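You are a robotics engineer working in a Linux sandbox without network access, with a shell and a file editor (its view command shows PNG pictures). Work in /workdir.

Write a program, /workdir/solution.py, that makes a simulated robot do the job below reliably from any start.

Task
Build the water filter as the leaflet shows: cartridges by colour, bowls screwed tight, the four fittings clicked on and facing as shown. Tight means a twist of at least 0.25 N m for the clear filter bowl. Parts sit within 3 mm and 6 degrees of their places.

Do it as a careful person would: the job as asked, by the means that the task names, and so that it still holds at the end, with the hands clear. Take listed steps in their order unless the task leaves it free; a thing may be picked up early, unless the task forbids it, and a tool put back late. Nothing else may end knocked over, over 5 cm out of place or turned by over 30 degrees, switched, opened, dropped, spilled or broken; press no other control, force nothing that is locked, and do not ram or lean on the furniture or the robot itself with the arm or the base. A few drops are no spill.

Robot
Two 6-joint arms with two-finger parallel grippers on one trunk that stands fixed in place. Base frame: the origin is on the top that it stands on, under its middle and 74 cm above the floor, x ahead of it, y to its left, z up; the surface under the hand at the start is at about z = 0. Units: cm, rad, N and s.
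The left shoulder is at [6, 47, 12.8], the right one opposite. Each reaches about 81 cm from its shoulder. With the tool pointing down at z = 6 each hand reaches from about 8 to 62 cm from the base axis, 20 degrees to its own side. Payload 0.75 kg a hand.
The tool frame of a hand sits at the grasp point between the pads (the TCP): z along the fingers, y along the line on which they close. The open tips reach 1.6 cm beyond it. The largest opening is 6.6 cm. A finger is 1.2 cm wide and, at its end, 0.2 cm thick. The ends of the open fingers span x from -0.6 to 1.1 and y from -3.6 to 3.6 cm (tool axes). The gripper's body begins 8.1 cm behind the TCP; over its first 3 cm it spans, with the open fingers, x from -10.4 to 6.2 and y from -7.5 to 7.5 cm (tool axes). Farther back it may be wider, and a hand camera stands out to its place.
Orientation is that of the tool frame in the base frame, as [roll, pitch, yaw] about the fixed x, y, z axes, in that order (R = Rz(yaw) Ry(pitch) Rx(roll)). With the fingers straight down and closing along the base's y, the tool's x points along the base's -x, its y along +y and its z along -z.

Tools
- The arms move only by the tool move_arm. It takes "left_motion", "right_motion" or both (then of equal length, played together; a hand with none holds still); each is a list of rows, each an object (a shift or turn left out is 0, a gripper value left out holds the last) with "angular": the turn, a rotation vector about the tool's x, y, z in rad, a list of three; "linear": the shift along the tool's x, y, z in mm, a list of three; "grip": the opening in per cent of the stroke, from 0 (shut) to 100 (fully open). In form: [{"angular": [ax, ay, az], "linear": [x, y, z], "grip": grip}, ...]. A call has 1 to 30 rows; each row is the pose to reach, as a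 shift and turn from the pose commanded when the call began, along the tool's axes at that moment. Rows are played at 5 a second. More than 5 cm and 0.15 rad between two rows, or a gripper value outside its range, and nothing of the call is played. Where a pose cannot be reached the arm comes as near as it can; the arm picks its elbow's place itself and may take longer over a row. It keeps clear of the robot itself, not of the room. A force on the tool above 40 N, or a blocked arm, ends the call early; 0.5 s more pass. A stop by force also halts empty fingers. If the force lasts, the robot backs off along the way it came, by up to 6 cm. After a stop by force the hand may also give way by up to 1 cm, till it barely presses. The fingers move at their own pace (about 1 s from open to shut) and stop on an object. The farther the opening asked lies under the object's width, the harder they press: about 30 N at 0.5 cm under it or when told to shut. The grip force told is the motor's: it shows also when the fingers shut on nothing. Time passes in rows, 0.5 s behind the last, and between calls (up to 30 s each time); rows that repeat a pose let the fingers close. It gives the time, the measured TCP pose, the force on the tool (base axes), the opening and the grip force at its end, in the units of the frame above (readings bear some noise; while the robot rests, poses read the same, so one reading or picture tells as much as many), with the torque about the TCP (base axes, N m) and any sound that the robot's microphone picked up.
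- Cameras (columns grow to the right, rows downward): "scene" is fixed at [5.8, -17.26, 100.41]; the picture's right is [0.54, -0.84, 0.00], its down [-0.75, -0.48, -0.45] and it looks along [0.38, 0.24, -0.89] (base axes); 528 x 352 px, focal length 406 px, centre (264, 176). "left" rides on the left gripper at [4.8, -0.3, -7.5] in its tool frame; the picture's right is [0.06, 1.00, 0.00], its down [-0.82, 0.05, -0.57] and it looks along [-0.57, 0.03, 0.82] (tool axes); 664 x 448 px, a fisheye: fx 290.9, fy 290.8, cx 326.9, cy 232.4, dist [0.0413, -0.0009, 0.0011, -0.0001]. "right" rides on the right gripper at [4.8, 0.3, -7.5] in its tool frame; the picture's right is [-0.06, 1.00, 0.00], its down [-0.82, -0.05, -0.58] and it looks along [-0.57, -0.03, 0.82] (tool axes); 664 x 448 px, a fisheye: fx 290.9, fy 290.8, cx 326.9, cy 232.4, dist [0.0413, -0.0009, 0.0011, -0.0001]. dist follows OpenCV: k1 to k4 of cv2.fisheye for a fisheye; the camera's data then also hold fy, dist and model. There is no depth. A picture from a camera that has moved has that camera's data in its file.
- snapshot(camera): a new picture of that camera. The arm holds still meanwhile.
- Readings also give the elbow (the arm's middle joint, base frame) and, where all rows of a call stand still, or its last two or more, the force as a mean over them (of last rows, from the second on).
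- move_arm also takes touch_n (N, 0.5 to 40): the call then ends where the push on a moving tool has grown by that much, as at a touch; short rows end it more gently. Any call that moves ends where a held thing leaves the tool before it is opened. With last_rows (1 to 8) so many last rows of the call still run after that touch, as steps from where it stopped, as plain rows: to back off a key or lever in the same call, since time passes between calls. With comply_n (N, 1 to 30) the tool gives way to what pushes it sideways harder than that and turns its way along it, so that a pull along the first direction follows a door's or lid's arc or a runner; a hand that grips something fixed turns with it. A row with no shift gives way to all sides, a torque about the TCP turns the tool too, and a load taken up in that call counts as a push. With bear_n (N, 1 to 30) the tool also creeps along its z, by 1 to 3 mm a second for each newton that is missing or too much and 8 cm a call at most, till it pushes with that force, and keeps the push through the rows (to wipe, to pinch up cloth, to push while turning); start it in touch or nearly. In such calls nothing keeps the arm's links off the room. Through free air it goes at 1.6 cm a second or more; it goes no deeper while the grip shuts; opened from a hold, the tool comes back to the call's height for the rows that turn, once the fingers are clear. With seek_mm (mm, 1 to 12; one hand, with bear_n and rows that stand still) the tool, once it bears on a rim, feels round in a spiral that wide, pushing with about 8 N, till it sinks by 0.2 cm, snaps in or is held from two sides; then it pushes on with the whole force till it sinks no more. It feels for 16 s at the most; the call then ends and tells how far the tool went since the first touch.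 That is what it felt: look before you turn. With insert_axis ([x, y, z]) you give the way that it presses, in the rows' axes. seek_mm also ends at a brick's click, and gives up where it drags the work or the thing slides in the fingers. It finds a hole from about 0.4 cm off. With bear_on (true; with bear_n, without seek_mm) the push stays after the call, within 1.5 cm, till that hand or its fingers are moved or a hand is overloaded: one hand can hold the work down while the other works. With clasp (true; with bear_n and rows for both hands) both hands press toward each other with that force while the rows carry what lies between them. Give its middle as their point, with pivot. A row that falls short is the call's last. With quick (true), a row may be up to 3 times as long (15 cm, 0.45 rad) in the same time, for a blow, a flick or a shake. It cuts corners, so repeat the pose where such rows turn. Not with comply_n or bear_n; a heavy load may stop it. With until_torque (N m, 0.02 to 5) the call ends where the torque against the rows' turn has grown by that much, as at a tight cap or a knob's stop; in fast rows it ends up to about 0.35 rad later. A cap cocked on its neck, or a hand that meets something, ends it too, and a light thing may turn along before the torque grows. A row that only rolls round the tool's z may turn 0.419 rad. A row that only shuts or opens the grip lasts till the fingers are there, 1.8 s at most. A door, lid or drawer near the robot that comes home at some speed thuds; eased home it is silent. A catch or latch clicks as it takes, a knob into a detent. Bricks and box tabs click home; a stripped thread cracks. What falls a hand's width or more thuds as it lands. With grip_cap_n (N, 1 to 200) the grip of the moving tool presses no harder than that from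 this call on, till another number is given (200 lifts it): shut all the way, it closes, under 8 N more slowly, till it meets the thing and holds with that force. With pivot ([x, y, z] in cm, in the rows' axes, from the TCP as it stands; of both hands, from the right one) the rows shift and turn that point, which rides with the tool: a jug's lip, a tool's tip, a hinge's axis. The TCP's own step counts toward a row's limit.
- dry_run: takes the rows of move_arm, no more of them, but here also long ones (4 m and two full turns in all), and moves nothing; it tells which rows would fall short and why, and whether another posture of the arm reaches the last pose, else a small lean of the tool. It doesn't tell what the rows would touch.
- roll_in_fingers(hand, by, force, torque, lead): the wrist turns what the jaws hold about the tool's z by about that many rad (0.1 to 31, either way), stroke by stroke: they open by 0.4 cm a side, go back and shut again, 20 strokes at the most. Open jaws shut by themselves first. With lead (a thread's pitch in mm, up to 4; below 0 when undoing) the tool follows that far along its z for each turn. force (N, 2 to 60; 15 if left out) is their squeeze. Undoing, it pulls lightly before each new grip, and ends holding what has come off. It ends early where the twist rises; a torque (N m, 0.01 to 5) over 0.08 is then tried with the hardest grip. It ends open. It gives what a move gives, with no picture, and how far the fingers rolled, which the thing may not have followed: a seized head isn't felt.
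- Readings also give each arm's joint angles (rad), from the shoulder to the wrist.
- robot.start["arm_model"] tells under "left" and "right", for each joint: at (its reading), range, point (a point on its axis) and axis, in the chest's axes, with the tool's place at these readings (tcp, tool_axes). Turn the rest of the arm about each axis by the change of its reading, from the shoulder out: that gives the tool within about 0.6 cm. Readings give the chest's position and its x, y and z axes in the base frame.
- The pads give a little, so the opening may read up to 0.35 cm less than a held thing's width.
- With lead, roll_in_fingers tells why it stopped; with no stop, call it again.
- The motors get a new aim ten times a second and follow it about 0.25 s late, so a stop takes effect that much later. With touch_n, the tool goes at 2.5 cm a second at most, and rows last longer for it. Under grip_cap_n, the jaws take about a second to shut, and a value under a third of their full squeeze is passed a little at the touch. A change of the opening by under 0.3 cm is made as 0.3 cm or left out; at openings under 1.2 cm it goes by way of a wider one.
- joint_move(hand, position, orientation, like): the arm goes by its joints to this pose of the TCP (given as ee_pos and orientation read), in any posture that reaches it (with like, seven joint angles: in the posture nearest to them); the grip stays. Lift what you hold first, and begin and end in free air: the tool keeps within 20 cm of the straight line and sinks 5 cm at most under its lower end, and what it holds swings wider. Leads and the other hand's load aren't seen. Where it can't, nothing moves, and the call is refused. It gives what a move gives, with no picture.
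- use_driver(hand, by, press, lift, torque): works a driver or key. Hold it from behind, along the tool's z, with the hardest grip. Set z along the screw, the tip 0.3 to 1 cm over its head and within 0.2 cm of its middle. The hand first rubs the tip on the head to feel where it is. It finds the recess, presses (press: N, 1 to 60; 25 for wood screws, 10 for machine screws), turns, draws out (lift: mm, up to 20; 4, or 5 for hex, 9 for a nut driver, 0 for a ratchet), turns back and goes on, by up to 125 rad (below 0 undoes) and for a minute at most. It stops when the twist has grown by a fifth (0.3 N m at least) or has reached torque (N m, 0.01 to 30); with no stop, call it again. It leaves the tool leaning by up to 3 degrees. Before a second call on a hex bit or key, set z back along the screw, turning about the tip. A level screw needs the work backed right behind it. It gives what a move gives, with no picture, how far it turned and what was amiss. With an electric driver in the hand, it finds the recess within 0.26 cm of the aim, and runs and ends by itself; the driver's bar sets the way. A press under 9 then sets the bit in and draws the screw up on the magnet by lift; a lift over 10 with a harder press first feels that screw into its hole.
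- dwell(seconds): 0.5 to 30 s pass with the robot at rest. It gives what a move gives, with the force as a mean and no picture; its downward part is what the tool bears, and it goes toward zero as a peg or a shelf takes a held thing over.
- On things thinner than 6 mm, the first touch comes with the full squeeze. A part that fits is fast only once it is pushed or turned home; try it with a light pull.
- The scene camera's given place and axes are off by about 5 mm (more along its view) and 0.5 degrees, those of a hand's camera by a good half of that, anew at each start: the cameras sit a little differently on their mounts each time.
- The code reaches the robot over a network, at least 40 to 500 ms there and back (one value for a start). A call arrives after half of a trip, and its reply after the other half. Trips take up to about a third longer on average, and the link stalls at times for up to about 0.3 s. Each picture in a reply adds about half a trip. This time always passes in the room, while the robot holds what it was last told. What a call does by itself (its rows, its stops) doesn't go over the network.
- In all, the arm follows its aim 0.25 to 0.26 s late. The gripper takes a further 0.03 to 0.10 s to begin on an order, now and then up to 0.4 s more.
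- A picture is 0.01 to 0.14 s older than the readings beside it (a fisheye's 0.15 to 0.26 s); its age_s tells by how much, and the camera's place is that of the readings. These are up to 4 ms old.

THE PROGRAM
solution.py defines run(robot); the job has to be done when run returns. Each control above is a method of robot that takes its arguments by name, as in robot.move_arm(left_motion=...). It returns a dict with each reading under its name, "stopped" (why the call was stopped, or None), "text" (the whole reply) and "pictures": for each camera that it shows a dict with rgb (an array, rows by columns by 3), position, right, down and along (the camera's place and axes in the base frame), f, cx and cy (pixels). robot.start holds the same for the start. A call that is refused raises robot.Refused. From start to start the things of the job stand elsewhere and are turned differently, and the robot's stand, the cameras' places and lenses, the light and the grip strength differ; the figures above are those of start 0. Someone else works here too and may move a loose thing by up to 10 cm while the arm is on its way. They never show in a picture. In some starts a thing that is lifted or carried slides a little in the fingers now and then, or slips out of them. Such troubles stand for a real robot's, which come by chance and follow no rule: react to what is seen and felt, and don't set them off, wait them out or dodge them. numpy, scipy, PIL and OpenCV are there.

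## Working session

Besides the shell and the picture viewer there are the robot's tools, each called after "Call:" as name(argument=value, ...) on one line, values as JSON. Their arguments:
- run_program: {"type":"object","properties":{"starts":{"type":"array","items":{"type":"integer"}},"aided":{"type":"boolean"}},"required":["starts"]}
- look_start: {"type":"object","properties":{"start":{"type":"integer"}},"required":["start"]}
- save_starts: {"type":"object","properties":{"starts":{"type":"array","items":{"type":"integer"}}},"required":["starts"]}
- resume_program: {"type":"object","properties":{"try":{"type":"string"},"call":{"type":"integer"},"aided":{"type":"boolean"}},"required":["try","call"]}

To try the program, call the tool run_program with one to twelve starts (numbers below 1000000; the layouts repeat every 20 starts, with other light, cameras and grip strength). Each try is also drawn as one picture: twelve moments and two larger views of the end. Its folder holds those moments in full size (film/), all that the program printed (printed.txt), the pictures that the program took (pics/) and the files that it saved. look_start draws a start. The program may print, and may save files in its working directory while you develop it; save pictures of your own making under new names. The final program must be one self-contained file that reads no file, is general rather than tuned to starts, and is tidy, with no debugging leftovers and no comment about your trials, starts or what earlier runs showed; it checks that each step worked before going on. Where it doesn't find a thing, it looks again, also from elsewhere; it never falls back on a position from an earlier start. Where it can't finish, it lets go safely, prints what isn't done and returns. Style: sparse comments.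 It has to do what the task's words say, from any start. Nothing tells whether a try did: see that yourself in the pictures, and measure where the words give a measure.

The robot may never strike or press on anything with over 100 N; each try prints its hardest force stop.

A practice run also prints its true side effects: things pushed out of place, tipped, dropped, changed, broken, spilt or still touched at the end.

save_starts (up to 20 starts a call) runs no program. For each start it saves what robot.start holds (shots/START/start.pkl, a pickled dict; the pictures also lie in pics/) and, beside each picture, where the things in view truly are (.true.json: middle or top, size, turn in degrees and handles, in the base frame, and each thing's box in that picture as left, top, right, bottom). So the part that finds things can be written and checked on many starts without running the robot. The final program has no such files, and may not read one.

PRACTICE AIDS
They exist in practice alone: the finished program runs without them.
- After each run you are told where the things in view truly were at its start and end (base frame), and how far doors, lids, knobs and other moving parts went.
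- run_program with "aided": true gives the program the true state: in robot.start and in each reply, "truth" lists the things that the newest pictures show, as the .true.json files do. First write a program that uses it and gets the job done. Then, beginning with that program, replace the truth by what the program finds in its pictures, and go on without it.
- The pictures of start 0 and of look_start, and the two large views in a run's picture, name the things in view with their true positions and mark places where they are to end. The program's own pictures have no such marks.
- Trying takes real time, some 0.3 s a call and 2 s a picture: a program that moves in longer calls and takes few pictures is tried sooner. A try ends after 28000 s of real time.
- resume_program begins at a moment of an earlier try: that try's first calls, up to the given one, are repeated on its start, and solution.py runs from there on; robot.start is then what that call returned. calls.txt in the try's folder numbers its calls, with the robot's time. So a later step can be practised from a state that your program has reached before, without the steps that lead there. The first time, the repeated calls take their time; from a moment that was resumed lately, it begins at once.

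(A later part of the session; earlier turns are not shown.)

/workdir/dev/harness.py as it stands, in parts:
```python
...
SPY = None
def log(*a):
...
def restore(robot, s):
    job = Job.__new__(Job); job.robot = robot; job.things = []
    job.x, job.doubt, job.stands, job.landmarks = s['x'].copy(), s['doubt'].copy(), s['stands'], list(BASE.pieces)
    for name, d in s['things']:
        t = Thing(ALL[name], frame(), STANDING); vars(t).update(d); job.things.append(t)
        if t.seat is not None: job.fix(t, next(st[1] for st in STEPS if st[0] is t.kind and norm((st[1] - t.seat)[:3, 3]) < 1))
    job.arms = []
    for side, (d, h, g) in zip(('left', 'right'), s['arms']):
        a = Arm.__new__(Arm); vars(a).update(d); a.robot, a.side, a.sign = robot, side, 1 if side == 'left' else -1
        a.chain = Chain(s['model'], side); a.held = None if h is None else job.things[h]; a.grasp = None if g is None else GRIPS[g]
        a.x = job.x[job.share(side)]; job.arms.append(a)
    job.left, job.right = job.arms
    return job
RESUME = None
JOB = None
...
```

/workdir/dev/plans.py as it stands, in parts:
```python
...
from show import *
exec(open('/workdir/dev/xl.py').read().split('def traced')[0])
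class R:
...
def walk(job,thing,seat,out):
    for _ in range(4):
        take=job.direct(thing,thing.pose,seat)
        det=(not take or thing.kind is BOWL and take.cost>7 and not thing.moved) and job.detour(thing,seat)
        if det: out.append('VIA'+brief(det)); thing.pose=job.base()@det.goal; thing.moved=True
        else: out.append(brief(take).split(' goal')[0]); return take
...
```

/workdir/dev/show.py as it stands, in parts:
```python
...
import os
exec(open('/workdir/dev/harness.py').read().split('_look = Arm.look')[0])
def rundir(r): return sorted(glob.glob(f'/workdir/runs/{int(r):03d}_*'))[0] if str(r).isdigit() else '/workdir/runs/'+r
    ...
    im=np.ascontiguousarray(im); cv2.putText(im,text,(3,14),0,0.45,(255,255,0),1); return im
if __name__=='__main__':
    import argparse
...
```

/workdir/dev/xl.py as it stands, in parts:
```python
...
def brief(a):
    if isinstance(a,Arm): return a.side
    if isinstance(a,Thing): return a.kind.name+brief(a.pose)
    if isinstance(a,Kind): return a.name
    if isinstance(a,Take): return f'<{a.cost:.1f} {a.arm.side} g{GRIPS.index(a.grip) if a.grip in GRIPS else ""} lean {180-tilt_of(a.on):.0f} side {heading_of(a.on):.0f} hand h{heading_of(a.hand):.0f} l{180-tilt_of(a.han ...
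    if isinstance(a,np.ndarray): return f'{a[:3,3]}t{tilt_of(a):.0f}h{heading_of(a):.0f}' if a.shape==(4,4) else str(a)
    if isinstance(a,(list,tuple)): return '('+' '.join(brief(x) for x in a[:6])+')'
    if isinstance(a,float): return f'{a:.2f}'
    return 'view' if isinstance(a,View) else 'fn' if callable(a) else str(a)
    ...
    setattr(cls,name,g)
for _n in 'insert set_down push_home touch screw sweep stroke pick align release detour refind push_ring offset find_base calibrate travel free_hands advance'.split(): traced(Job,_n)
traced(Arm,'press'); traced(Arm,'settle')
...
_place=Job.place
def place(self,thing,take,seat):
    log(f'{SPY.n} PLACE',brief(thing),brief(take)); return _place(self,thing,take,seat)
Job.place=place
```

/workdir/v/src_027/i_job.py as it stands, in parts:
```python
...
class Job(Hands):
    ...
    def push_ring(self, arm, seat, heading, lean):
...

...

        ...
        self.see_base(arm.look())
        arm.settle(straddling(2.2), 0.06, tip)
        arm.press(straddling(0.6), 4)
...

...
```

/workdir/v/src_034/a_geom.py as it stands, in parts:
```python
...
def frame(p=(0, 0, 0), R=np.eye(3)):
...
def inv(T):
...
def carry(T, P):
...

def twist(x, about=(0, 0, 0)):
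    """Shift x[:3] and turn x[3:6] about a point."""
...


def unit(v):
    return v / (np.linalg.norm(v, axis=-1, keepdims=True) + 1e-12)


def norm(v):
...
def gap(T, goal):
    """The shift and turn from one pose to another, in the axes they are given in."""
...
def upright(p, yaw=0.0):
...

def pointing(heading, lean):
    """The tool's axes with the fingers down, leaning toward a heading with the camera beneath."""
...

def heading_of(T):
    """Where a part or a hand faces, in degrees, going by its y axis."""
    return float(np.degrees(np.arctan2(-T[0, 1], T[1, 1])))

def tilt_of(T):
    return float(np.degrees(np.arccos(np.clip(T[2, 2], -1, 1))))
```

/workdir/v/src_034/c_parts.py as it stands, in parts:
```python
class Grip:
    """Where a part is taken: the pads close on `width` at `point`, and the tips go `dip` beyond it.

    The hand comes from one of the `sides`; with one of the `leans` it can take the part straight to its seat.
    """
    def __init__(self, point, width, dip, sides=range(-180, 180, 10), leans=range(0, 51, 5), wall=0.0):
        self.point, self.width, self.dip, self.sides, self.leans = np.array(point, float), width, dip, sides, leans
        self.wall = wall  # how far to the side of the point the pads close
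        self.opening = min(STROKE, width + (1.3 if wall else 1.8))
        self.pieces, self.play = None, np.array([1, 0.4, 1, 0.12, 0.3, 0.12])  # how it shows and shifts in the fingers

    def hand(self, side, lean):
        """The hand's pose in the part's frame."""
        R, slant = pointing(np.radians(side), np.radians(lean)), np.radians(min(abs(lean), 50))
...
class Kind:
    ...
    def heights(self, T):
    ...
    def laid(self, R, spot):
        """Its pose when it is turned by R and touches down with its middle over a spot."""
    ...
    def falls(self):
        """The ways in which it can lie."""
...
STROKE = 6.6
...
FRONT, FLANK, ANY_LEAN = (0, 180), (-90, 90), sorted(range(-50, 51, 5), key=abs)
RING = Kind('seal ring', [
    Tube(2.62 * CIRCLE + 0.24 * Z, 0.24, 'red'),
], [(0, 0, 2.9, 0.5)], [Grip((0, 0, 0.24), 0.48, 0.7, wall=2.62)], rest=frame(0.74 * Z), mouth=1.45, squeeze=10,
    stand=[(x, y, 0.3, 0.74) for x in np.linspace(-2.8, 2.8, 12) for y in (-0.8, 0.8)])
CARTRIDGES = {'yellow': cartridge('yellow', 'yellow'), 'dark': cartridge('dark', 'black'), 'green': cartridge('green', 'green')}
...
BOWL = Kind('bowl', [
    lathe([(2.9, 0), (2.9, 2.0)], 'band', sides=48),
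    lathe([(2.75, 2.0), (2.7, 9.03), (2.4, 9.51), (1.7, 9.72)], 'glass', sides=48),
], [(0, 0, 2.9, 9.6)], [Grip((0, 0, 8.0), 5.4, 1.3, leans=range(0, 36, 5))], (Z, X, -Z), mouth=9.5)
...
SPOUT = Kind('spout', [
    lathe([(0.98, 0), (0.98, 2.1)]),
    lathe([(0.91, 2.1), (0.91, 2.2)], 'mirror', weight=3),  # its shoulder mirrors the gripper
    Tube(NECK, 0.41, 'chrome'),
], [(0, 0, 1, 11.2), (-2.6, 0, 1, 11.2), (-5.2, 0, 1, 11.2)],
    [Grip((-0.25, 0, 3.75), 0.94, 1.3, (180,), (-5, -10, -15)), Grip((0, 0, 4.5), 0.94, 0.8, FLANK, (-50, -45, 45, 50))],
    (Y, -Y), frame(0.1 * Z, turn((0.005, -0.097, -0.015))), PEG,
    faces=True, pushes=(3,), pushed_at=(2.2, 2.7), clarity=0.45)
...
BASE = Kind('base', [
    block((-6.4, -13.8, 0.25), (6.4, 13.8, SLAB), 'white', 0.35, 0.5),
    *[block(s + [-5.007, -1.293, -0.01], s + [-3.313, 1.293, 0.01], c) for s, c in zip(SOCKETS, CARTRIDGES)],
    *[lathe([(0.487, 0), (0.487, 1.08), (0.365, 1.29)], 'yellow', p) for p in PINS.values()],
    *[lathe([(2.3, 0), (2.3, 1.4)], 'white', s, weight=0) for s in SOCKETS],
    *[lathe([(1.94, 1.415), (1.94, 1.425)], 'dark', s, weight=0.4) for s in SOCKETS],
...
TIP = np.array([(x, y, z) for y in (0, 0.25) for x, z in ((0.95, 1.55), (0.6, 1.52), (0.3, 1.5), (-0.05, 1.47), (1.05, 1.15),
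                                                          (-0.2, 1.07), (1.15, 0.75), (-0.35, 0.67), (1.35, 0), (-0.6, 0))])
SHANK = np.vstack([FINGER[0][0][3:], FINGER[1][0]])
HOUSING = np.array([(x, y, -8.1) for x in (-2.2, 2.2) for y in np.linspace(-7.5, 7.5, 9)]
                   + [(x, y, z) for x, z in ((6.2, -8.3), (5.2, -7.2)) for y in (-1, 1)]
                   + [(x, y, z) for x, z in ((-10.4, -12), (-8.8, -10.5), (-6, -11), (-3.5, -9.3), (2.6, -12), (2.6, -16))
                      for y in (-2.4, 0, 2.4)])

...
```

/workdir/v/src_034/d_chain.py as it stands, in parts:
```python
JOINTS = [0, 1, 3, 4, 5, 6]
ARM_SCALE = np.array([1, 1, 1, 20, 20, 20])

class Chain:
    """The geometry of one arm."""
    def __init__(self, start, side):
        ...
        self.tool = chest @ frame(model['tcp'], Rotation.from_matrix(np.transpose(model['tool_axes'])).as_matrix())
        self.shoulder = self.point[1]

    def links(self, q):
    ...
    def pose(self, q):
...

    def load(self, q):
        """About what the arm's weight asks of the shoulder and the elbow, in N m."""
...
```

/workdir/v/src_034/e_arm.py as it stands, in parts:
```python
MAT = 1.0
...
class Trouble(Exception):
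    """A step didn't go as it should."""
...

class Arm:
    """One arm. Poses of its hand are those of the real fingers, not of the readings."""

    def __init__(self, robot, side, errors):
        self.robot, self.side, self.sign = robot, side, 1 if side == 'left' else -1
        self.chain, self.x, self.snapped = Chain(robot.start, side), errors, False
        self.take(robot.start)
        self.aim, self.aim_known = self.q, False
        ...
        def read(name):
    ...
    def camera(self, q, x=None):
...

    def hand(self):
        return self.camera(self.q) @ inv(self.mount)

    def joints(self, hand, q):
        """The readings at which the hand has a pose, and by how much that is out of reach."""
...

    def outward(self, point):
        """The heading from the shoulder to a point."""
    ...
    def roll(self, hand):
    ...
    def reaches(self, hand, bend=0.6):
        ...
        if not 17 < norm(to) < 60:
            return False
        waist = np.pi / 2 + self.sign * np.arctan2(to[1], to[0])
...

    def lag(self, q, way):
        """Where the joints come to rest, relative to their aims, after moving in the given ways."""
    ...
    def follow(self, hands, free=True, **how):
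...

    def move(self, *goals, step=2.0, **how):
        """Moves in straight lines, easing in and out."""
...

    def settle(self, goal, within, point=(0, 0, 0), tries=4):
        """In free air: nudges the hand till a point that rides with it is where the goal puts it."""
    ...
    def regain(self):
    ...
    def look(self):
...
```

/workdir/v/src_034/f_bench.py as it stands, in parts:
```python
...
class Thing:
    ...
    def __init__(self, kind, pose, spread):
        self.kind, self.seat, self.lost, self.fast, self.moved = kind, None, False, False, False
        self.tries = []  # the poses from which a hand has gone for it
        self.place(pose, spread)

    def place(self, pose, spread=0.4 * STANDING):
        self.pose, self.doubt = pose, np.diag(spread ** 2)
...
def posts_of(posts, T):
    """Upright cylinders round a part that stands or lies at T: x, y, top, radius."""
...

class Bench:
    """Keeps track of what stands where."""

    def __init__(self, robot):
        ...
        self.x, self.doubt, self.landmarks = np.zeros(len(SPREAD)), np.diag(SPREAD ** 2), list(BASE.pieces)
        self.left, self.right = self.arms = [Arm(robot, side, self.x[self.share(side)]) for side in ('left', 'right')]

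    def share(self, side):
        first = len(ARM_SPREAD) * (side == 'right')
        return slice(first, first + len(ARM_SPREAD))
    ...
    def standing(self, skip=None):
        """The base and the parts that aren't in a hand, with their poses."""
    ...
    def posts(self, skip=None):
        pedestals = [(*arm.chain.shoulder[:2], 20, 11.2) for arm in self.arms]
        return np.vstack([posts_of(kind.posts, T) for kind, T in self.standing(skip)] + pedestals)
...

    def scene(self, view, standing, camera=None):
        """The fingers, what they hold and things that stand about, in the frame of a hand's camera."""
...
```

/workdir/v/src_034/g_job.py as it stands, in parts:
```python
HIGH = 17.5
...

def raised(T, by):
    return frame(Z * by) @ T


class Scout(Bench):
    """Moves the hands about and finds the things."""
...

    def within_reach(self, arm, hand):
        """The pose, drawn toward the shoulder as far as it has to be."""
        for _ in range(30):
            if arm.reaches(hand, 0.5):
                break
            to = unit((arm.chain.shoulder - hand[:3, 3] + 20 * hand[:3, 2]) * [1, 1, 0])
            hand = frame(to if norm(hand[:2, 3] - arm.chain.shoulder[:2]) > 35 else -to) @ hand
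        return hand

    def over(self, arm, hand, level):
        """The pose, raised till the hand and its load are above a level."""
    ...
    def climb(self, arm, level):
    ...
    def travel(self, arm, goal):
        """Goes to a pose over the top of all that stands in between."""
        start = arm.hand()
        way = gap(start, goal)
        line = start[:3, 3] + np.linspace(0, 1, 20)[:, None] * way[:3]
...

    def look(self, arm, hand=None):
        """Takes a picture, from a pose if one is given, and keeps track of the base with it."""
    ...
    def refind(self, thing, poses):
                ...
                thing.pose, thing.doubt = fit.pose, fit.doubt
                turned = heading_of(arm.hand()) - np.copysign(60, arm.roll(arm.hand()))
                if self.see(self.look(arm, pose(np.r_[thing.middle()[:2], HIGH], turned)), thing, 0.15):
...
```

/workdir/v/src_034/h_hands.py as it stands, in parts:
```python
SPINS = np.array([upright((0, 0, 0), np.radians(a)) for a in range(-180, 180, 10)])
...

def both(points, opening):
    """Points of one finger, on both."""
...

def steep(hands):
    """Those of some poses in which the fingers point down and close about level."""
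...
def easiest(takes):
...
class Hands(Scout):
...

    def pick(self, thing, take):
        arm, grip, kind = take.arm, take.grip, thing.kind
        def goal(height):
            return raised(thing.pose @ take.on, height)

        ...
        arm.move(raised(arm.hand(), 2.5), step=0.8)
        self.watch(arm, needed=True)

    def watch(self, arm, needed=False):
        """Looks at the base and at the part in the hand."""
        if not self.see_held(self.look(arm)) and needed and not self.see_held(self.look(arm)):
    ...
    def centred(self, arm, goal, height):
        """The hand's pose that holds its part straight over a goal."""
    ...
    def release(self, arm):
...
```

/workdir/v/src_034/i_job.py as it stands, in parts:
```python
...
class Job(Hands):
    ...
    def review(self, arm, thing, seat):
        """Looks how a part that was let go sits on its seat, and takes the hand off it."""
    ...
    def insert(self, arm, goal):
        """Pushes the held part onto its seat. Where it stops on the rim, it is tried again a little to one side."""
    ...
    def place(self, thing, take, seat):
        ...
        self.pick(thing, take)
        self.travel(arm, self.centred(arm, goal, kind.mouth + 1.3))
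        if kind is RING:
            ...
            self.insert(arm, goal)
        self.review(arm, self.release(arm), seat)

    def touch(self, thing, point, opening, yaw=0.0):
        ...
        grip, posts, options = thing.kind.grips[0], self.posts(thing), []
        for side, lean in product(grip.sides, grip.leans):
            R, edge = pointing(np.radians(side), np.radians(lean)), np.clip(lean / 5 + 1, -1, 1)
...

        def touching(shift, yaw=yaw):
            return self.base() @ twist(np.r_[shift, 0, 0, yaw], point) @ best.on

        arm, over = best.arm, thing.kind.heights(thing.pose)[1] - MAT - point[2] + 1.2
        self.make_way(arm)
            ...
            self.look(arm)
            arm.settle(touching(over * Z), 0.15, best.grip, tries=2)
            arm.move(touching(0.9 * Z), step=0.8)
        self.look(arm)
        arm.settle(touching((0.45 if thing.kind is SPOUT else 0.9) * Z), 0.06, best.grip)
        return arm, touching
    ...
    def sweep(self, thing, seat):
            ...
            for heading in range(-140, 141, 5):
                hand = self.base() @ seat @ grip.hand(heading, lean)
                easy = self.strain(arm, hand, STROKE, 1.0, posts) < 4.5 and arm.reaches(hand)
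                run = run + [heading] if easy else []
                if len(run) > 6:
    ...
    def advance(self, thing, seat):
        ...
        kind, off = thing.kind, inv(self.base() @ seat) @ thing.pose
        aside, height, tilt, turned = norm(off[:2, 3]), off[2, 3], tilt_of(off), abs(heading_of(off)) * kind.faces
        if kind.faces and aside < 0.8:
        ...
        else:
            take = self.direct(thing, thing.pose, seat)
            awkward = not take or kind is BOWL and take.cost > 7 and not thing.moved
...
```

```bash
cd /workdir && python3 - <<'E'
import re
def sub(f,a,b,count=1):
    s=open(f).read(); assert a in s,(f,a); open(f,'w').write(s.replace(a,b,count))
def cut(f,a,b,new):
    s=open(f).read(); i=s.index(a); j=s.index(b,i); open(f,'w').write(s[:i]+new+s[j:])

f='src/a_geom.py'
sub(f,'''def twist(x, about''','''def carry_each(poses, P):
    return P @ poses[..., :3, :3].swapaxes(-1, -2) + poses[..., None, :3, 3]


def twist(x, about''')
sub(f,'''def unit(v):
    return v / (np.linalg.norm(v, axis=-1, keepdims=True) + 1e-12)
''','''def lengths(v):
    return np.linalg.norm(v, axis=-1)


def unit(v):
    return v / (lengths(v)[..., None] + 1e-12)
''')
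sub(f,"return float(np.degrees(np.arctan2(-T[0, 1], T[1, 1])))","return np.degrees(np.arctan2(-T[..., 0, 1], T[..., 1, 1]))")
sub(f,"return float(np.degrees(np.arccos(np.clip(T[2, 2], -1, 1))))","return np.degrees(np.arccos(np.clip(T[..., 2, 2], -1, 1)))")
sub(f,'''def pointing(''','''def raised(T, by):
    return frame(Z * by) @ T


def pointing(''')

f='src/c_parts.py'
cut(f,'''    The hand comes from one of the `sides`''','''        self.wall = wall''','''    The hand comes from one of the `sides`. With one of the `leans` it can take the part straight to its seat;
    the `spare` ones serve to move it about on the mat.
    """

    def __init__(self, point, width, dip, sides=range(-180, 180, 10), leans=range(0, 51, 5), spare=range(-130, 131, 10), wall=0.0):
        self.point, self.width, self.dip, self.leans = np.array(point, float), width, dip, leans
''')
sub(f,'''# how it shows and shifts in the fingers
''','''# how it shows and shifts in the fingers
        self.ways = np.array(list(product(sides, sorted({*leans, *spare}))))
        self.poses, self.seating = np.array([self.hand(*way) for way in self.ways]), np.isin(self.ways[:, 1], leans)
''')
sub(f,"Grip((0, 0, 0.24), 0.48, 0.7, wall=2.62)], rest=frame(0.74 * Z), mouth=1.45, squeeze=10,\n    stand","Grip((0, 0, 0.24), 0.48, 0.7, spare=range(-50, 0, 10), wall=2.62)], rest=frame(0.74 * Z),\n    mouth=1.45, squeeze=10, stand")
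sub(f,"[Grip((-0.25, 0, 3.75), 0.94, 1.3, (180,), (-5, -10, -15)), Grip((0, 0, 4.5), 0.94, 0.8, FLANK, (-50, -45, 45, 50))],\n    (Y, -Y),",
 "[Grip((-0.25, 0, 3.75), 0.94, 1.3, (180,), (-5, -10, -15), ()), Grip((0, 0, 4.5), 0.94, 0.8, FLANK, (-50, -45, 45, 50), ())],\n    ((0, 1, 0.06), (0, -1, 0.06)),")
sub(f,'''                      for y in (-2.4, 0, 2.4)])''','''                      for y in (-2.4, 0, 2.4)] + [(x, y, z) for x in (-3.5, 3.5) for y in (-3.5, 3.5) for z in (-20, -24)])''')

f='src/d_chain.py'
sub(f,'''ARM_SCALE =''','''UPPER_ARM, FOREARM, HAND, CRANK = 30.6, 30.0, 20.0, 0.197
ARM_SCALE =''')
sub(f,'''        self.shoulder = self.point[1]
''','''        self.shoulder, self.sign = self.point[1], 1 if side == 'left' else -1
''')
sub(f,'''    def load(self, q):''','''    def wrist(self, hands):
        return hands[..., :3, 3] - HAND * hands[..., :3, 2] - self.shoulder

    def posture(self, hands):
        """About the joint angles for poses, with the elbow up and the wrist bent down."""
        x, y, z = np.moveaxis(self.wrist(hands), -1, 0)
        bend = np.arccos(np.clip((x ** 2 + y ** 2 + z ** 2 - UPPER_ARM ** 2 - FOREARM ** 2) / (2 * UPPER_ARM * FOREARM), -1, 0.95))
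        pitch = np.arctan2(np.hypot(x, y), z) + np.arctan2(UPPER_ARM * np.sin(bend), FOREARM + UPPER_ARM * np.cos(bend))
        across, along = unit(np.stack([-y, x, 0 * z], -1)), unit(np.stack([x, y, np.hypot(x, y) / np.tan(pitch)], -1))
        R = np.moveaxis(np.stack([np.cross(across, along), across, along], -2) @ hands[..., :3, :3], (-2, -1), (0, 1))
        rolls = -self.sign * np.arctan2([y, R[1, 2], R[2, 1]], [x, R[0, 2], -R[2, 0]])
        return np.stack([rolls[0], pitch - bend - CRANK, bend + CRANK, rolls[1], np.arccos(np.clip(R[2, 2], -1, 1)), rolls[2]], -1)

    def supple(self, hands):
        """Whether poses leave the joints some play."""
        q = self.posture(hands)
        return np.all((q > self.range[:, 0] + 0.15) & (q < self.range[:, 1] - 0.15), -1) & (np.abs(q[..., 3]) < 2) & (q[..., 4] > 0.3)

    def load(self, q):''')

f='src/e_arm.py'
sub(f,'''        self.robot, self.side, self.sign = robot, side, 1 if side == 'left' else -1
        self.chain, self.x, self.snapped = Chain(robot.start, side), errors, False
''','''        self.robot, self.side, self.chain = robot, side, Chain(robot.start, side)
        self.sign, self.x, self.snapped = self.chain.sign, errors, False
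''')
sub(f,'''    def hand(self):
        return self.camera(self.q) @ inv(self.mount)''','''    def hand(self, q=None):
        return self.camera(self.q if q is None else q) @ inv(self.mount)''')
cut(f,'    def outward(self, point):','    def lag(self','')
cut(f,'    def move(self, *goals','    def settle(','''    def move(self, goal, step=2.0, **how):
        return self.follow(line(self.hand(), goal, step), **how)

    def swing(self, goal):
        """Poses on the way to a goal along which the joints turn evenly."""
        way = self.joints(goal, self.chain.posture(goal))[0] - self.q
        rows = max(norm(gap(self.hand(), goal)[:3]) / 2, np.abs(way).max() / 0.09)
        return [self.hand(self.q + share * way) for share in eased(rows)]

''')
sub(f,'''class Arm:
''','''def eased(rows):
    """Shares of a way that begin and end gently."""
    shares = np.linspace(0, 1, int(1.25 * rows) + 2)[1:]
    return shares - 0.08 * np.sin(2 * np.pi * shares)


def line(start, goal, step=2.0):
    way = gap(start, goal)
    return [twist(way * share, start[:3, 3]) @ start for share in eased(max(norm(way[:3]) / step, norm(way[3:]) / 0.09))]


class Arm:
''')

f='src/f_bench.py'
sub(f,'''        self.left, self.right = self.arms = [Arm(robot, side, self.x[self.share(side)]) for side in ('left', 'right')]
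''','''        self.left, self.right = self.arms = [Arm(robot, side, self.x[self.share(side)]) for side in ('left', 'right')]
        mast = (*robot.start['pictures']['scene']['position'][:2], 100, 3.5)
        self.fixtures = np.array([mast] + [(*arm.chain.shoulder[:2], 20, 11.2) for arm in self.arms])
''')
cut(f,'''        pedestals = [''','''    def scene(self''','''        return np.vstack([self.fixtures] + [posts_of(kind.posts, T) for kind, T in self.standing(skip)])

    def room(self, points, posts):
        """How far each point is from the things that stand about."""
        beside, above = aside(points, posts), points[..., 2:] - posts[:, 2]
        return np.where((beside > 0) & (above > 0), np.hypot(beside, above), np.maximum(beside, above)).min(-1)

    def floor(self, points, posts):
        """The height of what lies under each point."""
        return np.where(aside(points, posts) < 0.1, posts[:, 2], MAT).max(-1)

''')
sub(f,'''class Bench:
''','''def aside(points, posts):
    return np.sqrt((points[..., :1] - posts[:, 0]) ** 2 + (points[..., 1:2] - posts[:, 1]) ** 2) - posts[:, 3]


class Bench:
''')

f='src/g_job.py'
sub(f,'''def raised(T, by):
    return frame(Z * by) @ T


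''','')
cut(f,'    def within_reach(','    def over(','''    def within_reach(self, arm, hand):
        """The pose, drawn toward the shoulder or away from it as far as it has to be."""
        wrist = arm.chain.wrist(hand)
        out = norm(wrist[:2])
        return frame(unit(wrist * [1, 1, 0]) * (np.clip(out, 14, np.sqrt(59.5 ** 2 - wrist[2] ** 2)) - out)) @ hand

''')
cut(f,'        start = arm.hand()\n        way = gap','    def look(self, arm, hand=None)','''        way = gap(arm.hand(), goal)
        passed = carry_each(np.array([arm.hand(), *arm.swing(goal)]), np.array([0 * Z, -10 * Z]))[..., :2]
        tops = [kind.heights(T)[1] for kind, T in self.standing() if lengths(passed - T[:2, 3]).min() < (18 if kind is BASE else 11)]
        unknown = not self.things or any(thing.lost and thing is not arm.held for thing in self.things)
        level = HIGH - 1.7 if unknown else max(tops, default=MAT) + 2.0
        if norm(way[:2]) < 1.5 and norm(way[3:]) < 0.2:
            level = MAT
        self.climb(arm, level)
        arm.regain()
        above = self.over(arm, goal, level)
        descent = line(above, goal) if above[2, 3] > goal[2, 3] else []
        if not arm.follow([self.over(arm, hand, level - 0.5) for hand in arm.swing(above)] + descent):
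            raise Trouble(f'the {arm.side} arm was stopped on its way')

''')
sub(f,"turned = heading_of(arm.hand()) - np.copysign(60, arm.roll(arm.hand()))","turned = heading_of(arm.hand()) - np.copysign(60, arm.sign * arm.q[5])")

f='src/h_hands.py'
cut(f,'SPINS =','def both(','''SPINS = [upright((0, 0, 0), np.radians(a)) for a in range(-180, 180, 15)]
Take = namedtuple('Take', 'cost arm grip on lift goal')


''')
cut(f,'def steep(','    def pick(self','''def easiest(takes, *ends):
    """Of some takes, the one that leads most easily to one of the ends; it gets that end's goal."""
    options = [(take.cost + end[way].cost, take, end[way]) for end in ends for way, take in takes.items() if way in end]
    if options:
        cost, take, end = min(options, key=lambda option: option[0])
        return take._replace(cost=cost, goal=end.goal @ end.on @ inv(take.on))


class Hands(Scout):
    """Takes parts up and carries them. A take has the hand `on` its part, and the part's `goal` in the base's frame."""

    def strain(self, arm, hands, opening, rise, posts):
        """How awkward it is to have the hand at some poses and to lift it from there."""
        wrist = arm.chain.wrist(hands)
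        far, near = np.maximum(lengths(wrist), lengths(wrist + Z * rise)), lengths(wrist[..., :2])
        points = carry_each(hands, np.vstack([both(SHANK, opening), HOUSING]))
        behind = 15 - carry(inv(self.base()), points)[..., 0]
        room = np.min([self.room(points, posts), points[..., 2] - MAT, behind], axis=(0, -1))
        far_out, close_in, tight = np.maximum(0, [far - 53, 24 - near, 1.8 - room])
        cost = far_out ** 2 / 5 + close_in / 3 + 2 * tight ** 2 + 10 * np.abs(hands[..., 2, 1])
        possible = (far < 59) & (near > 14) & (room > 0.2) & arm.chain.supple(hands) & arm.chain.supple(raised(hands, 12))
        return np.where(possible, cost, np.inf)

    def takes(self, thing, goal, seated=False):
        """The best take of a part at a pose for each arm, grip and lean, and for each side where its sides differ."""
        kind, posts, best = thing.kind, self.posts(thing), {}
        under, low = np.vstack([posts, self.stands]), 1.9 * (seated and kind is RING)
        for rank, grip in enumerate(kind.grips):
            hands = raised(self.base(), low) @ goal @ grip.poses
            steep = np.nonzero((hands[:, 2, 2] < -0.47) & (np.abs(hands[:, 2, 1]) < 0.45) & (grip.seating | (not seated)))[0]
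            hands = hands[steep]
            tips = carry_each(hands, np.vstack([both(TIP, grip.opening), both(TIP, grip.width)]))
            lifts = np.max(self.floor(tips, under) + 0.02 - tips[..., 2], axis=-1, initial=0) * (not seated)
            hands[:, 2, 3] += lifts
            costs = 6 * rank + 6 * lifts + np.abs(175 - tilt_of(hands)) / 20 + np.abs(heading_of(hands)) / (60 if seated else 30)
            costs += sum(7 * np.exp(-np.sum(((hands - tried) * [1.6, 1.6, 1.6, 0.4]) ** 2, axis=(1, 2))) for tried in thing.tries)
            for arm in self.arms:
                strains = self.strain(arm, hands, grip.opening, kind.mouth + 0.8 - low if seated else 4, posts)
                for k, cost, lift in zip(steep, costs + strains, lifts):
                    way = arm, grip, grip.ways[k, 1], grip.ways[k, 0] * kind.faces
                    if lift < grip.dip - 0.12 and cost < (best[way].cost if way in best else np.inf):
                        best[way] = Take(cost, arm, grip, grip.poses[k], lift, goal)
        return best

    def rests(self, thing, seat):
        """Where a part can be put down on its way, and what that costs. The spout stands only on its pin."""
        kind, base, posts = thing.kind, self.base(), np.vstack([self.posts(thing), self.stands])
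        for strip in range(-28, 29, 8):
            spots = np.array([[x, y + strip, 0] for x in np.arange(-14, 5, 0.5) for y in np.arange(-4, 4, 0.5)])
            spot = spots[np.argmax(np.minimum(self.room(carry(base, spots), posts), 4.6) - 0.01 * np.abs(spots[:, 0] + 10))]
            for rest in (kind.laid(R, spot) for R in kind.falls()):
                room = self.room(carry(base @ rest, kind.points[::3]) * [1, 1, 0] + MAT * Z, posts).min()
                if room > 0.3:
                    yield rest, 4 + 2 * max(0, 1.2 - room) + tilt_of(rest) / 30
        yield from ((seat @ spin, 6) for spin in SPINS if kind is SPOUT and abs(heading_of(spin)) < 125)

    def plan(self, thing, seat):
        """The first take on the easiest way to a seat. That way may lead over rests; its last carry counts threefold."""
        takes, seatings = self.takes(thing, inv(self.base()) @ thing.pose), self.takes(thing, seat, seated=True)

        def onward(takes, stops):
            direct = easiest(takes, seatings)
            options = direct and direct._replace(cost=3 * direct.cost), easiest(takes, stops)
            return min(filter(None, options), key=lambda take: take.cost, default=None)

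        stops, best = {}, onward(takes, {})
        if best and best.cost < (21 if thing.kind is BOWL else 42):
            return best
        rests = [(self.takes(thing, rest), cost) for rest, cost in self.rests(thing, seat)]
        for there, cost in 3 * rests:
            then = onward(there, stops)
            for way, take in there.items() if then else ():
                if way not in stops or take.cost + cost + then.cost < stops[way].cost:
                    stops[way] = take._replace(cost=take.cost + cost + then.cost)
        return onward(takes, stops)

''')
sub(f,"return raised(thing.pose @ take.on, height)","return raised(thing.pose @ take.on, take.lift + height)")
sub(f,'''        self.watch(arm, needed=True)

    def watch''','''        self.watch(arm, needed=True)
        thing.tries.pop()

    def watch''')
sub('src/f_bench.py',"# the poses from which a hand has gone for it","# the poses from which a hand has gone for it in vain")
sub('src/f_bench.py',"self.kind, self.seat, self.lost, self.fast, self.moved = kind, None, False, False, False","self.kind, self.seat, self.lost, self.fast = kind, None, False, False")

f='src/i_job.py'
cut(f,'    def place(self','        self.travel(arm, self.centred(arm, goal, kind.mouth + 1.3))','''    def place(self, arm, goal):
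        kind = arm.held.kind
''')
sub(f,"        self.review(arm, self.release(arm), seat)","        self.review(arm, self.release(arm), goal)")
cut(f,'        for side, lean in product(grip.sides, grip.leans):','        def touching(','''        for side, lean in grip.ways[grip.seating]:
            R, edge = pointing(np.radians(side), np.radians(lean)), np.clip(lean / 5 + 1, -1, 1)
            tip = np.array([0.45 + 0.35 * edge, 0, 1.51 + 0.04 * edge])
            on = frame(point - R @ tip, R)
            options += [(self.strain(arm, self.base() @ on, opening, 3, posts) + abs(side) / 60 + abs(lean - grip.leans[0]) / 10
                         + norm(gap(arm.hand(), self.base() @ on)[:3]) / 30, arm, tip, on) for arm in self.arms]
        cost, arm, tip, on = min(options, key=lambda option: option[0])
        if cost == np.inf:
            raise Trouble(f'no hand can press on the {thing.kind.name}')

''')
sub(f,"point) @ best.on\n\n        arm, over = best.arm, thing","point) @ on\n\n        over = thing")
sub(f,"0.15, best.grip, tries","0.15, tip, tries")
sub(f,"0.06, best.grip)","0.06, tip)")
sub(f,'''                hand = self.base() @ seat @ grip.hand(heading, lean)
                easy = self.strain(arm, hand, STROKE, 1.0, posts) < 4.5 and arm.reaches(hand)
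''','''                easy = self.strain(arm, self.base() @ seat @ grip.hand(heading, lean), STROKE, 1.0, posts) < 4.5
''')
cut(f,'            take = self.direct(','        return False','''            take = self.plan(thing, seat)
            if not take:
                raise Trouble(f'no hand can take the {kind.name} to its place')
            self.pick(thing, take)
            (self.place if norm(gap(take.goal, seat)[:3]) < 0.1 else self.set_down)(take.arm, take.goal)
''')
sub(f,"        aside, height, tilt, turned = norm(off[:2, 3])","        beside, height, tilt, turned = norm(off[:2, 3])")
s=open(f).read(); s=re.sub(r'\baside <','beside <',s); open(f,'w').write(s)

f='dev/xl.py'
sub(f,"hand h{heading_of(a.hand):.0f} l{180-tilt_of(a.hand):.0f} goal","lift {a.lift:.2f} to h{heading_of(a.goal@a.on):.0f} l{180-tilt_of(a.goal@a.on):.0f} goal")
sub(f,"release detour refind","release plan refind")
cut(f,'def place(self,thing,take,seat):','Job.place=place','''def place(self,arm,goal):
    log(f'{SPY.n} PLACE',brief(arm.held),arm.side,brief(goal)); return _place(self,arm,goal)
''')
f='dev/harness.py'
sub(f,"a.chain = Chain(s['model'], side);","a.chain = Chain(s['model'], side);")
sub(f,"    job.left, job.right = job.arms\n","    job.left, job.right = job.arms\n    job.fixtures = np.array([(5.8, -17.3, 100, 3.5)] + [(*arm.chain.shoulder[:2], 20, 11.2) for arm in job.arms])\n")
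f='dev/plans.py'
cut(f,"        take=job.direct","if __name__","""        take=job.plan(thing,seat)
        if take and norm(gap(take.goal,seat)[:3])>0.1: out.append('VIA'+brief(take)); thing.pose=job.base()@take.goal
        else: out.append(brief(take and take._replace(cost=take.cost/3)).split(' goal')[0]); return take
""")
E
cat dev/vis.py | head -20; python3 dev/build.py; python3 - <<'E'
import sys; sys.path.insert(0,'/workdir/dev')
from show import *
import pickle
print([np.round(pickle.load(open(f,'rb'))['pictures']['scene']['position'],1).tolist() for f in sorted(glob.glob('/workdir/shots/*/start.pkl'))[:20]])
s=pickle.load(open('/workdir/shots/3/start.pkl','rb')); rng=np.random.default_rng(0)
for side in ('left','right'):
    c=Chain(s,side); Q=rng.uniform([-2,-1,0.7,-2,0.3,-3],[2,1,2.6,2,2,3],(200,6)); H=np.array([c.pose(q) for q in Q]); ok=lengths(c.wrist(H)[:,:2])>14
    d=(c.posture(H)-Q); d=d[ok&(np.abs(d[:,0])<1)]; print(len(d),np.abs(d).max(0), c.posture(H[0]), c.supple(H[:0]).shape)
E
python3 dev/plans.py 0 1
```

```text
import sys; sys.path.insert(0,'/workdir/dev')
from data import *
import glob,json,time
for _f in sorted(glob.glob('/workdir/src/*.py')): exec(compile(open(_f).read(),_f,'exec'))
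def draw(view,items,scale=2,crop=None,flip=True):
    im=cv2.resize(view.rgb.astype(np.uint8),None,fx=scale,fy=scale,interpolation=cv2.INTER_CUBIC)
    for e in items:
        for i,u in enumerate(e.uv):
            cv2.circle(im,tuple(np.round(((u+.5)*scale-.5)*8).astype(int)),6,(0,255,255),-1,cv2.LINE_AA,3)
            if hasattr(e,'found') and e.sure[i]>0.3: cv2.circle(im,tuple(np.round(((e.found[i]+.5)*scale-.5)*8).astype(int)),5,(255,0,255),-1,cv2.LINE_AA,3)
    if flip: im=im[::-1,::-1]
    if crop: im=im[int(crop[1]*scale):int(crop[3]*scale),int(crop[0]*scale):int(crop[2]*scale)]
    return np.ascontiguousarray(im)
def toolT(r,n): return frame(r[n+'_ee_pos'],Rotation.from_euler('xyz',r[n+'_orientation']).as_matrix())
def sil(p,eye):
    front=p.planes[:,:3]@eye+p.planes[:,3]>0
    rim=front[p.faces[:,0]]!=front[p.faces[:,1]]
    n=unit(np.cross(p.a[rim]-eye,p.b[rim]-eye)); return n*np.sign(n@(eye-p.centre))[:,None]
def sdist(P,T,rays,index):
    eye=inv(T)[:3,3]; loc=rays@T[:3,:3]; r=np.zeros(len(rays))
[[5.8, -17.3, 100.4], [-3.1, -18.8, 136.4], [2.1, -18.2, 139.6], [18.9, -15.7, 106.0], [8.2, 1.6, 103.5], [-2.1, 15.4, 101.4], [14.7, 26.7, 100.0], [6.9, -10.2, 104.4], [-18.7, -71.1, 110.2], [8.7, -8.4, 104.8], [-0.6, 3.9, 103.3], [7.5, -5.3, 103.2], [7.4, -14.1, 101.6], [3.7, 8.5, 102.9], [1.7, 8.0, 101.2], [24.3, -87.5, 50.6], [-0.6, -13.8, 102.1], [-6.0, -3.2, 99.5], [11.9, -0.1, 104.7], [-5.9, 11.0, 101.5]]
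165 [0.   0.   0.   2.99 1.96 3.14] [ 0.56 -0.46  0.78 -1.94  1.69  2.48] (0,)
152 [0.   0.   0.01 1.37 1.92 3.14] [-0.77 -0.25  2.02 -0.73  1.2   0.91] (0,)
start 0 [40.4  -2.5   0.02]
   seal ring 3 <5.8 left g0 lean 45 side 10 lift 0.00 to h-50 l45 0.4s
   seal ring 2 <2.8 left g0 lean 25 side -0 lift 0.00 to h-30 l25 0.3s
   seal ring 1 <0.3 left g0 lean 5 side -0 lift 0.00 to h-0 l5 0.3s
   cartridge 3 <6.3 left g4 lean 50 side -0 lift 0.00 to h-60 l50 0.3s
   cartridge 2 <3.7 left g8 lean 35 side -0 lift 0.00 to h-40 l35 0.3s
   cartridge 1 <1.6 left g3 lean 15 side -0 lift 0.00 to h-20 l15 0.3s
   end plug 3 <6.3 left g1 lean 50 side -0 lift 0.00 to h-60 l50 0.5s
   end plug 2 <3.8 left g1 lean 35 side -0 lift 0.00 to h-40 l35 0.5s
   end plug 1 <1.9 left g1 lean 20 side -0 lift 0.00 to h-20 l20 0.4s
   bowl 1 VIA<15.5 right g7 lean 15 side -0 lift 0.00 to h20 l15 goal [-10.5   4.    0. ]t0h20> <3.0 left g7 lean 30 side -20 lift 0.00 to h-20 l30 (left 10 25 -105) 31.4s
   bowl 2 <4.3 right g7 lean 30 side -0 lift 0.00 to h50 l30 (right 20 105 0) 0.6s
   bowl 3 <2.0 right g7 lean 20 side -0 lift 0.00 to h20 l20 (right 0 65 -65) 0.6s
   gauge n <2.4 left g9 lean 20 side -0 lift 0.00 to h-0 l20 0.0s
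   let elbow n <0.4 left g11 lean 5 side -0 lift 0.00 to h-0 l5 0.0s
   lever n <0.1 right g5 lean 5 side -0 lift 0.00 to h-0 l5 0.0s
   spout n <9.4 right g12 lean 5 side 180 lift 0.00 to h180 l5 0.0s
start 1 [34.7  -2.5  -0.05]
   seal ring 3 <4.5 left g0 lean 40 side 10 lift 0.00 to h-40 l40 0.3s
   seal ring 2 <2.2 left g0 lean 15 side 10 lift 0.00 to h-10 l15 0.2s
   seal ring 1 <1.3 left g0 lean 0 side -0 lift 0.00 to h-0 l0 0.2s
   cartridge 3 <5.1 left g4 lean 45 side -0 lift 0.00 to h-50 l45 0.3s
   cartridge 2 <2.9 left g8 lean 25 side -0 lift 0.00 to h-40 l25 0.3s
   cartridge 1 <0.6 left g3 lean 5 side -0 lift 0.00 to h-0 l5 0.3s
   end plug 3 <5.2 left g1 lean 45 side -0 lift 0.00 to h-50 l45 0.4s
   end plug 2 <3.2 left g1 lean 30 side -0 lift 0.00 to h-30 l30 0.4s
   end plug 1 <1.1 left g1 lean 10 side -0 lift 0.00 to h-10 l10 0.3s
   bowl 1 <6.8 right g7 lean 35 side -0 lift 0.00 to h60 l35 (left 0 65 -65) 0.6s
   bowl 2 <3.0 right g7 lean 25 side -0 lift 0.00 to h40 l25 (right 5 135 5) 0.6s
   bowl 3 <1.4 right g7 lean 5 side -0 lift 0.00 to h10 l5 (right 0 65 -65) 0.6s
   gauge n <0.7 left g9 lean 5 side -0 lift 0.00 to h-0 l5 0.0s
   let elbow n <0.5 left g11 lean 5 side -0 lift 0.00 to h-0 l5 0.0s
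   lever n <0.2 right g5 lean 5 side -0 lift 0.00 to h-0 l5 0.0s
   spout n <9.2 right g12 lean 5 side 180 lift 0.00 to h180 l5 0.0s
```

```bash
cd /workdir && ls runs/034_start6 | head -5; ls runs/034_start6/film | head -20; python3 - <<'E'
import cv2,glob,numpy as np
ims=[]
for r in ['034_start0','034_start1','034_start3','034_start4','034_start6','034_start5','031_start8','031_start15','031_start18']:
    f=sorted(glob.glob(f'/workdir/runs/{r}/film/*'))[0]; im=cv2.imread(f); im=cv2.resize(im,(480,int(480*im.shape[0]/im.shape[1])),interpolation=cv2.INTER_AREA); cv2.putText(im,r,(4,16),0,0.5,(0,255,255),1); ims.append(im)
cv2.imwrite('/workdir/v/a.png',np.vstack([np.hstack(ims[k:k+3]) for k in (0,3,6)]))
E
```

```text
calls.txt
ck_0043.pkl
ck_0142.pkl
ck_0176.pkl
ck_end.pkl
00_0s.png
01_11s.png
02_41s.png
03_65s.png
04_98s.png
05_156s.png
06_202s.png
07_241s.png
08_312s.png
09_367s.png
10_454s.png
11_481s.png
```

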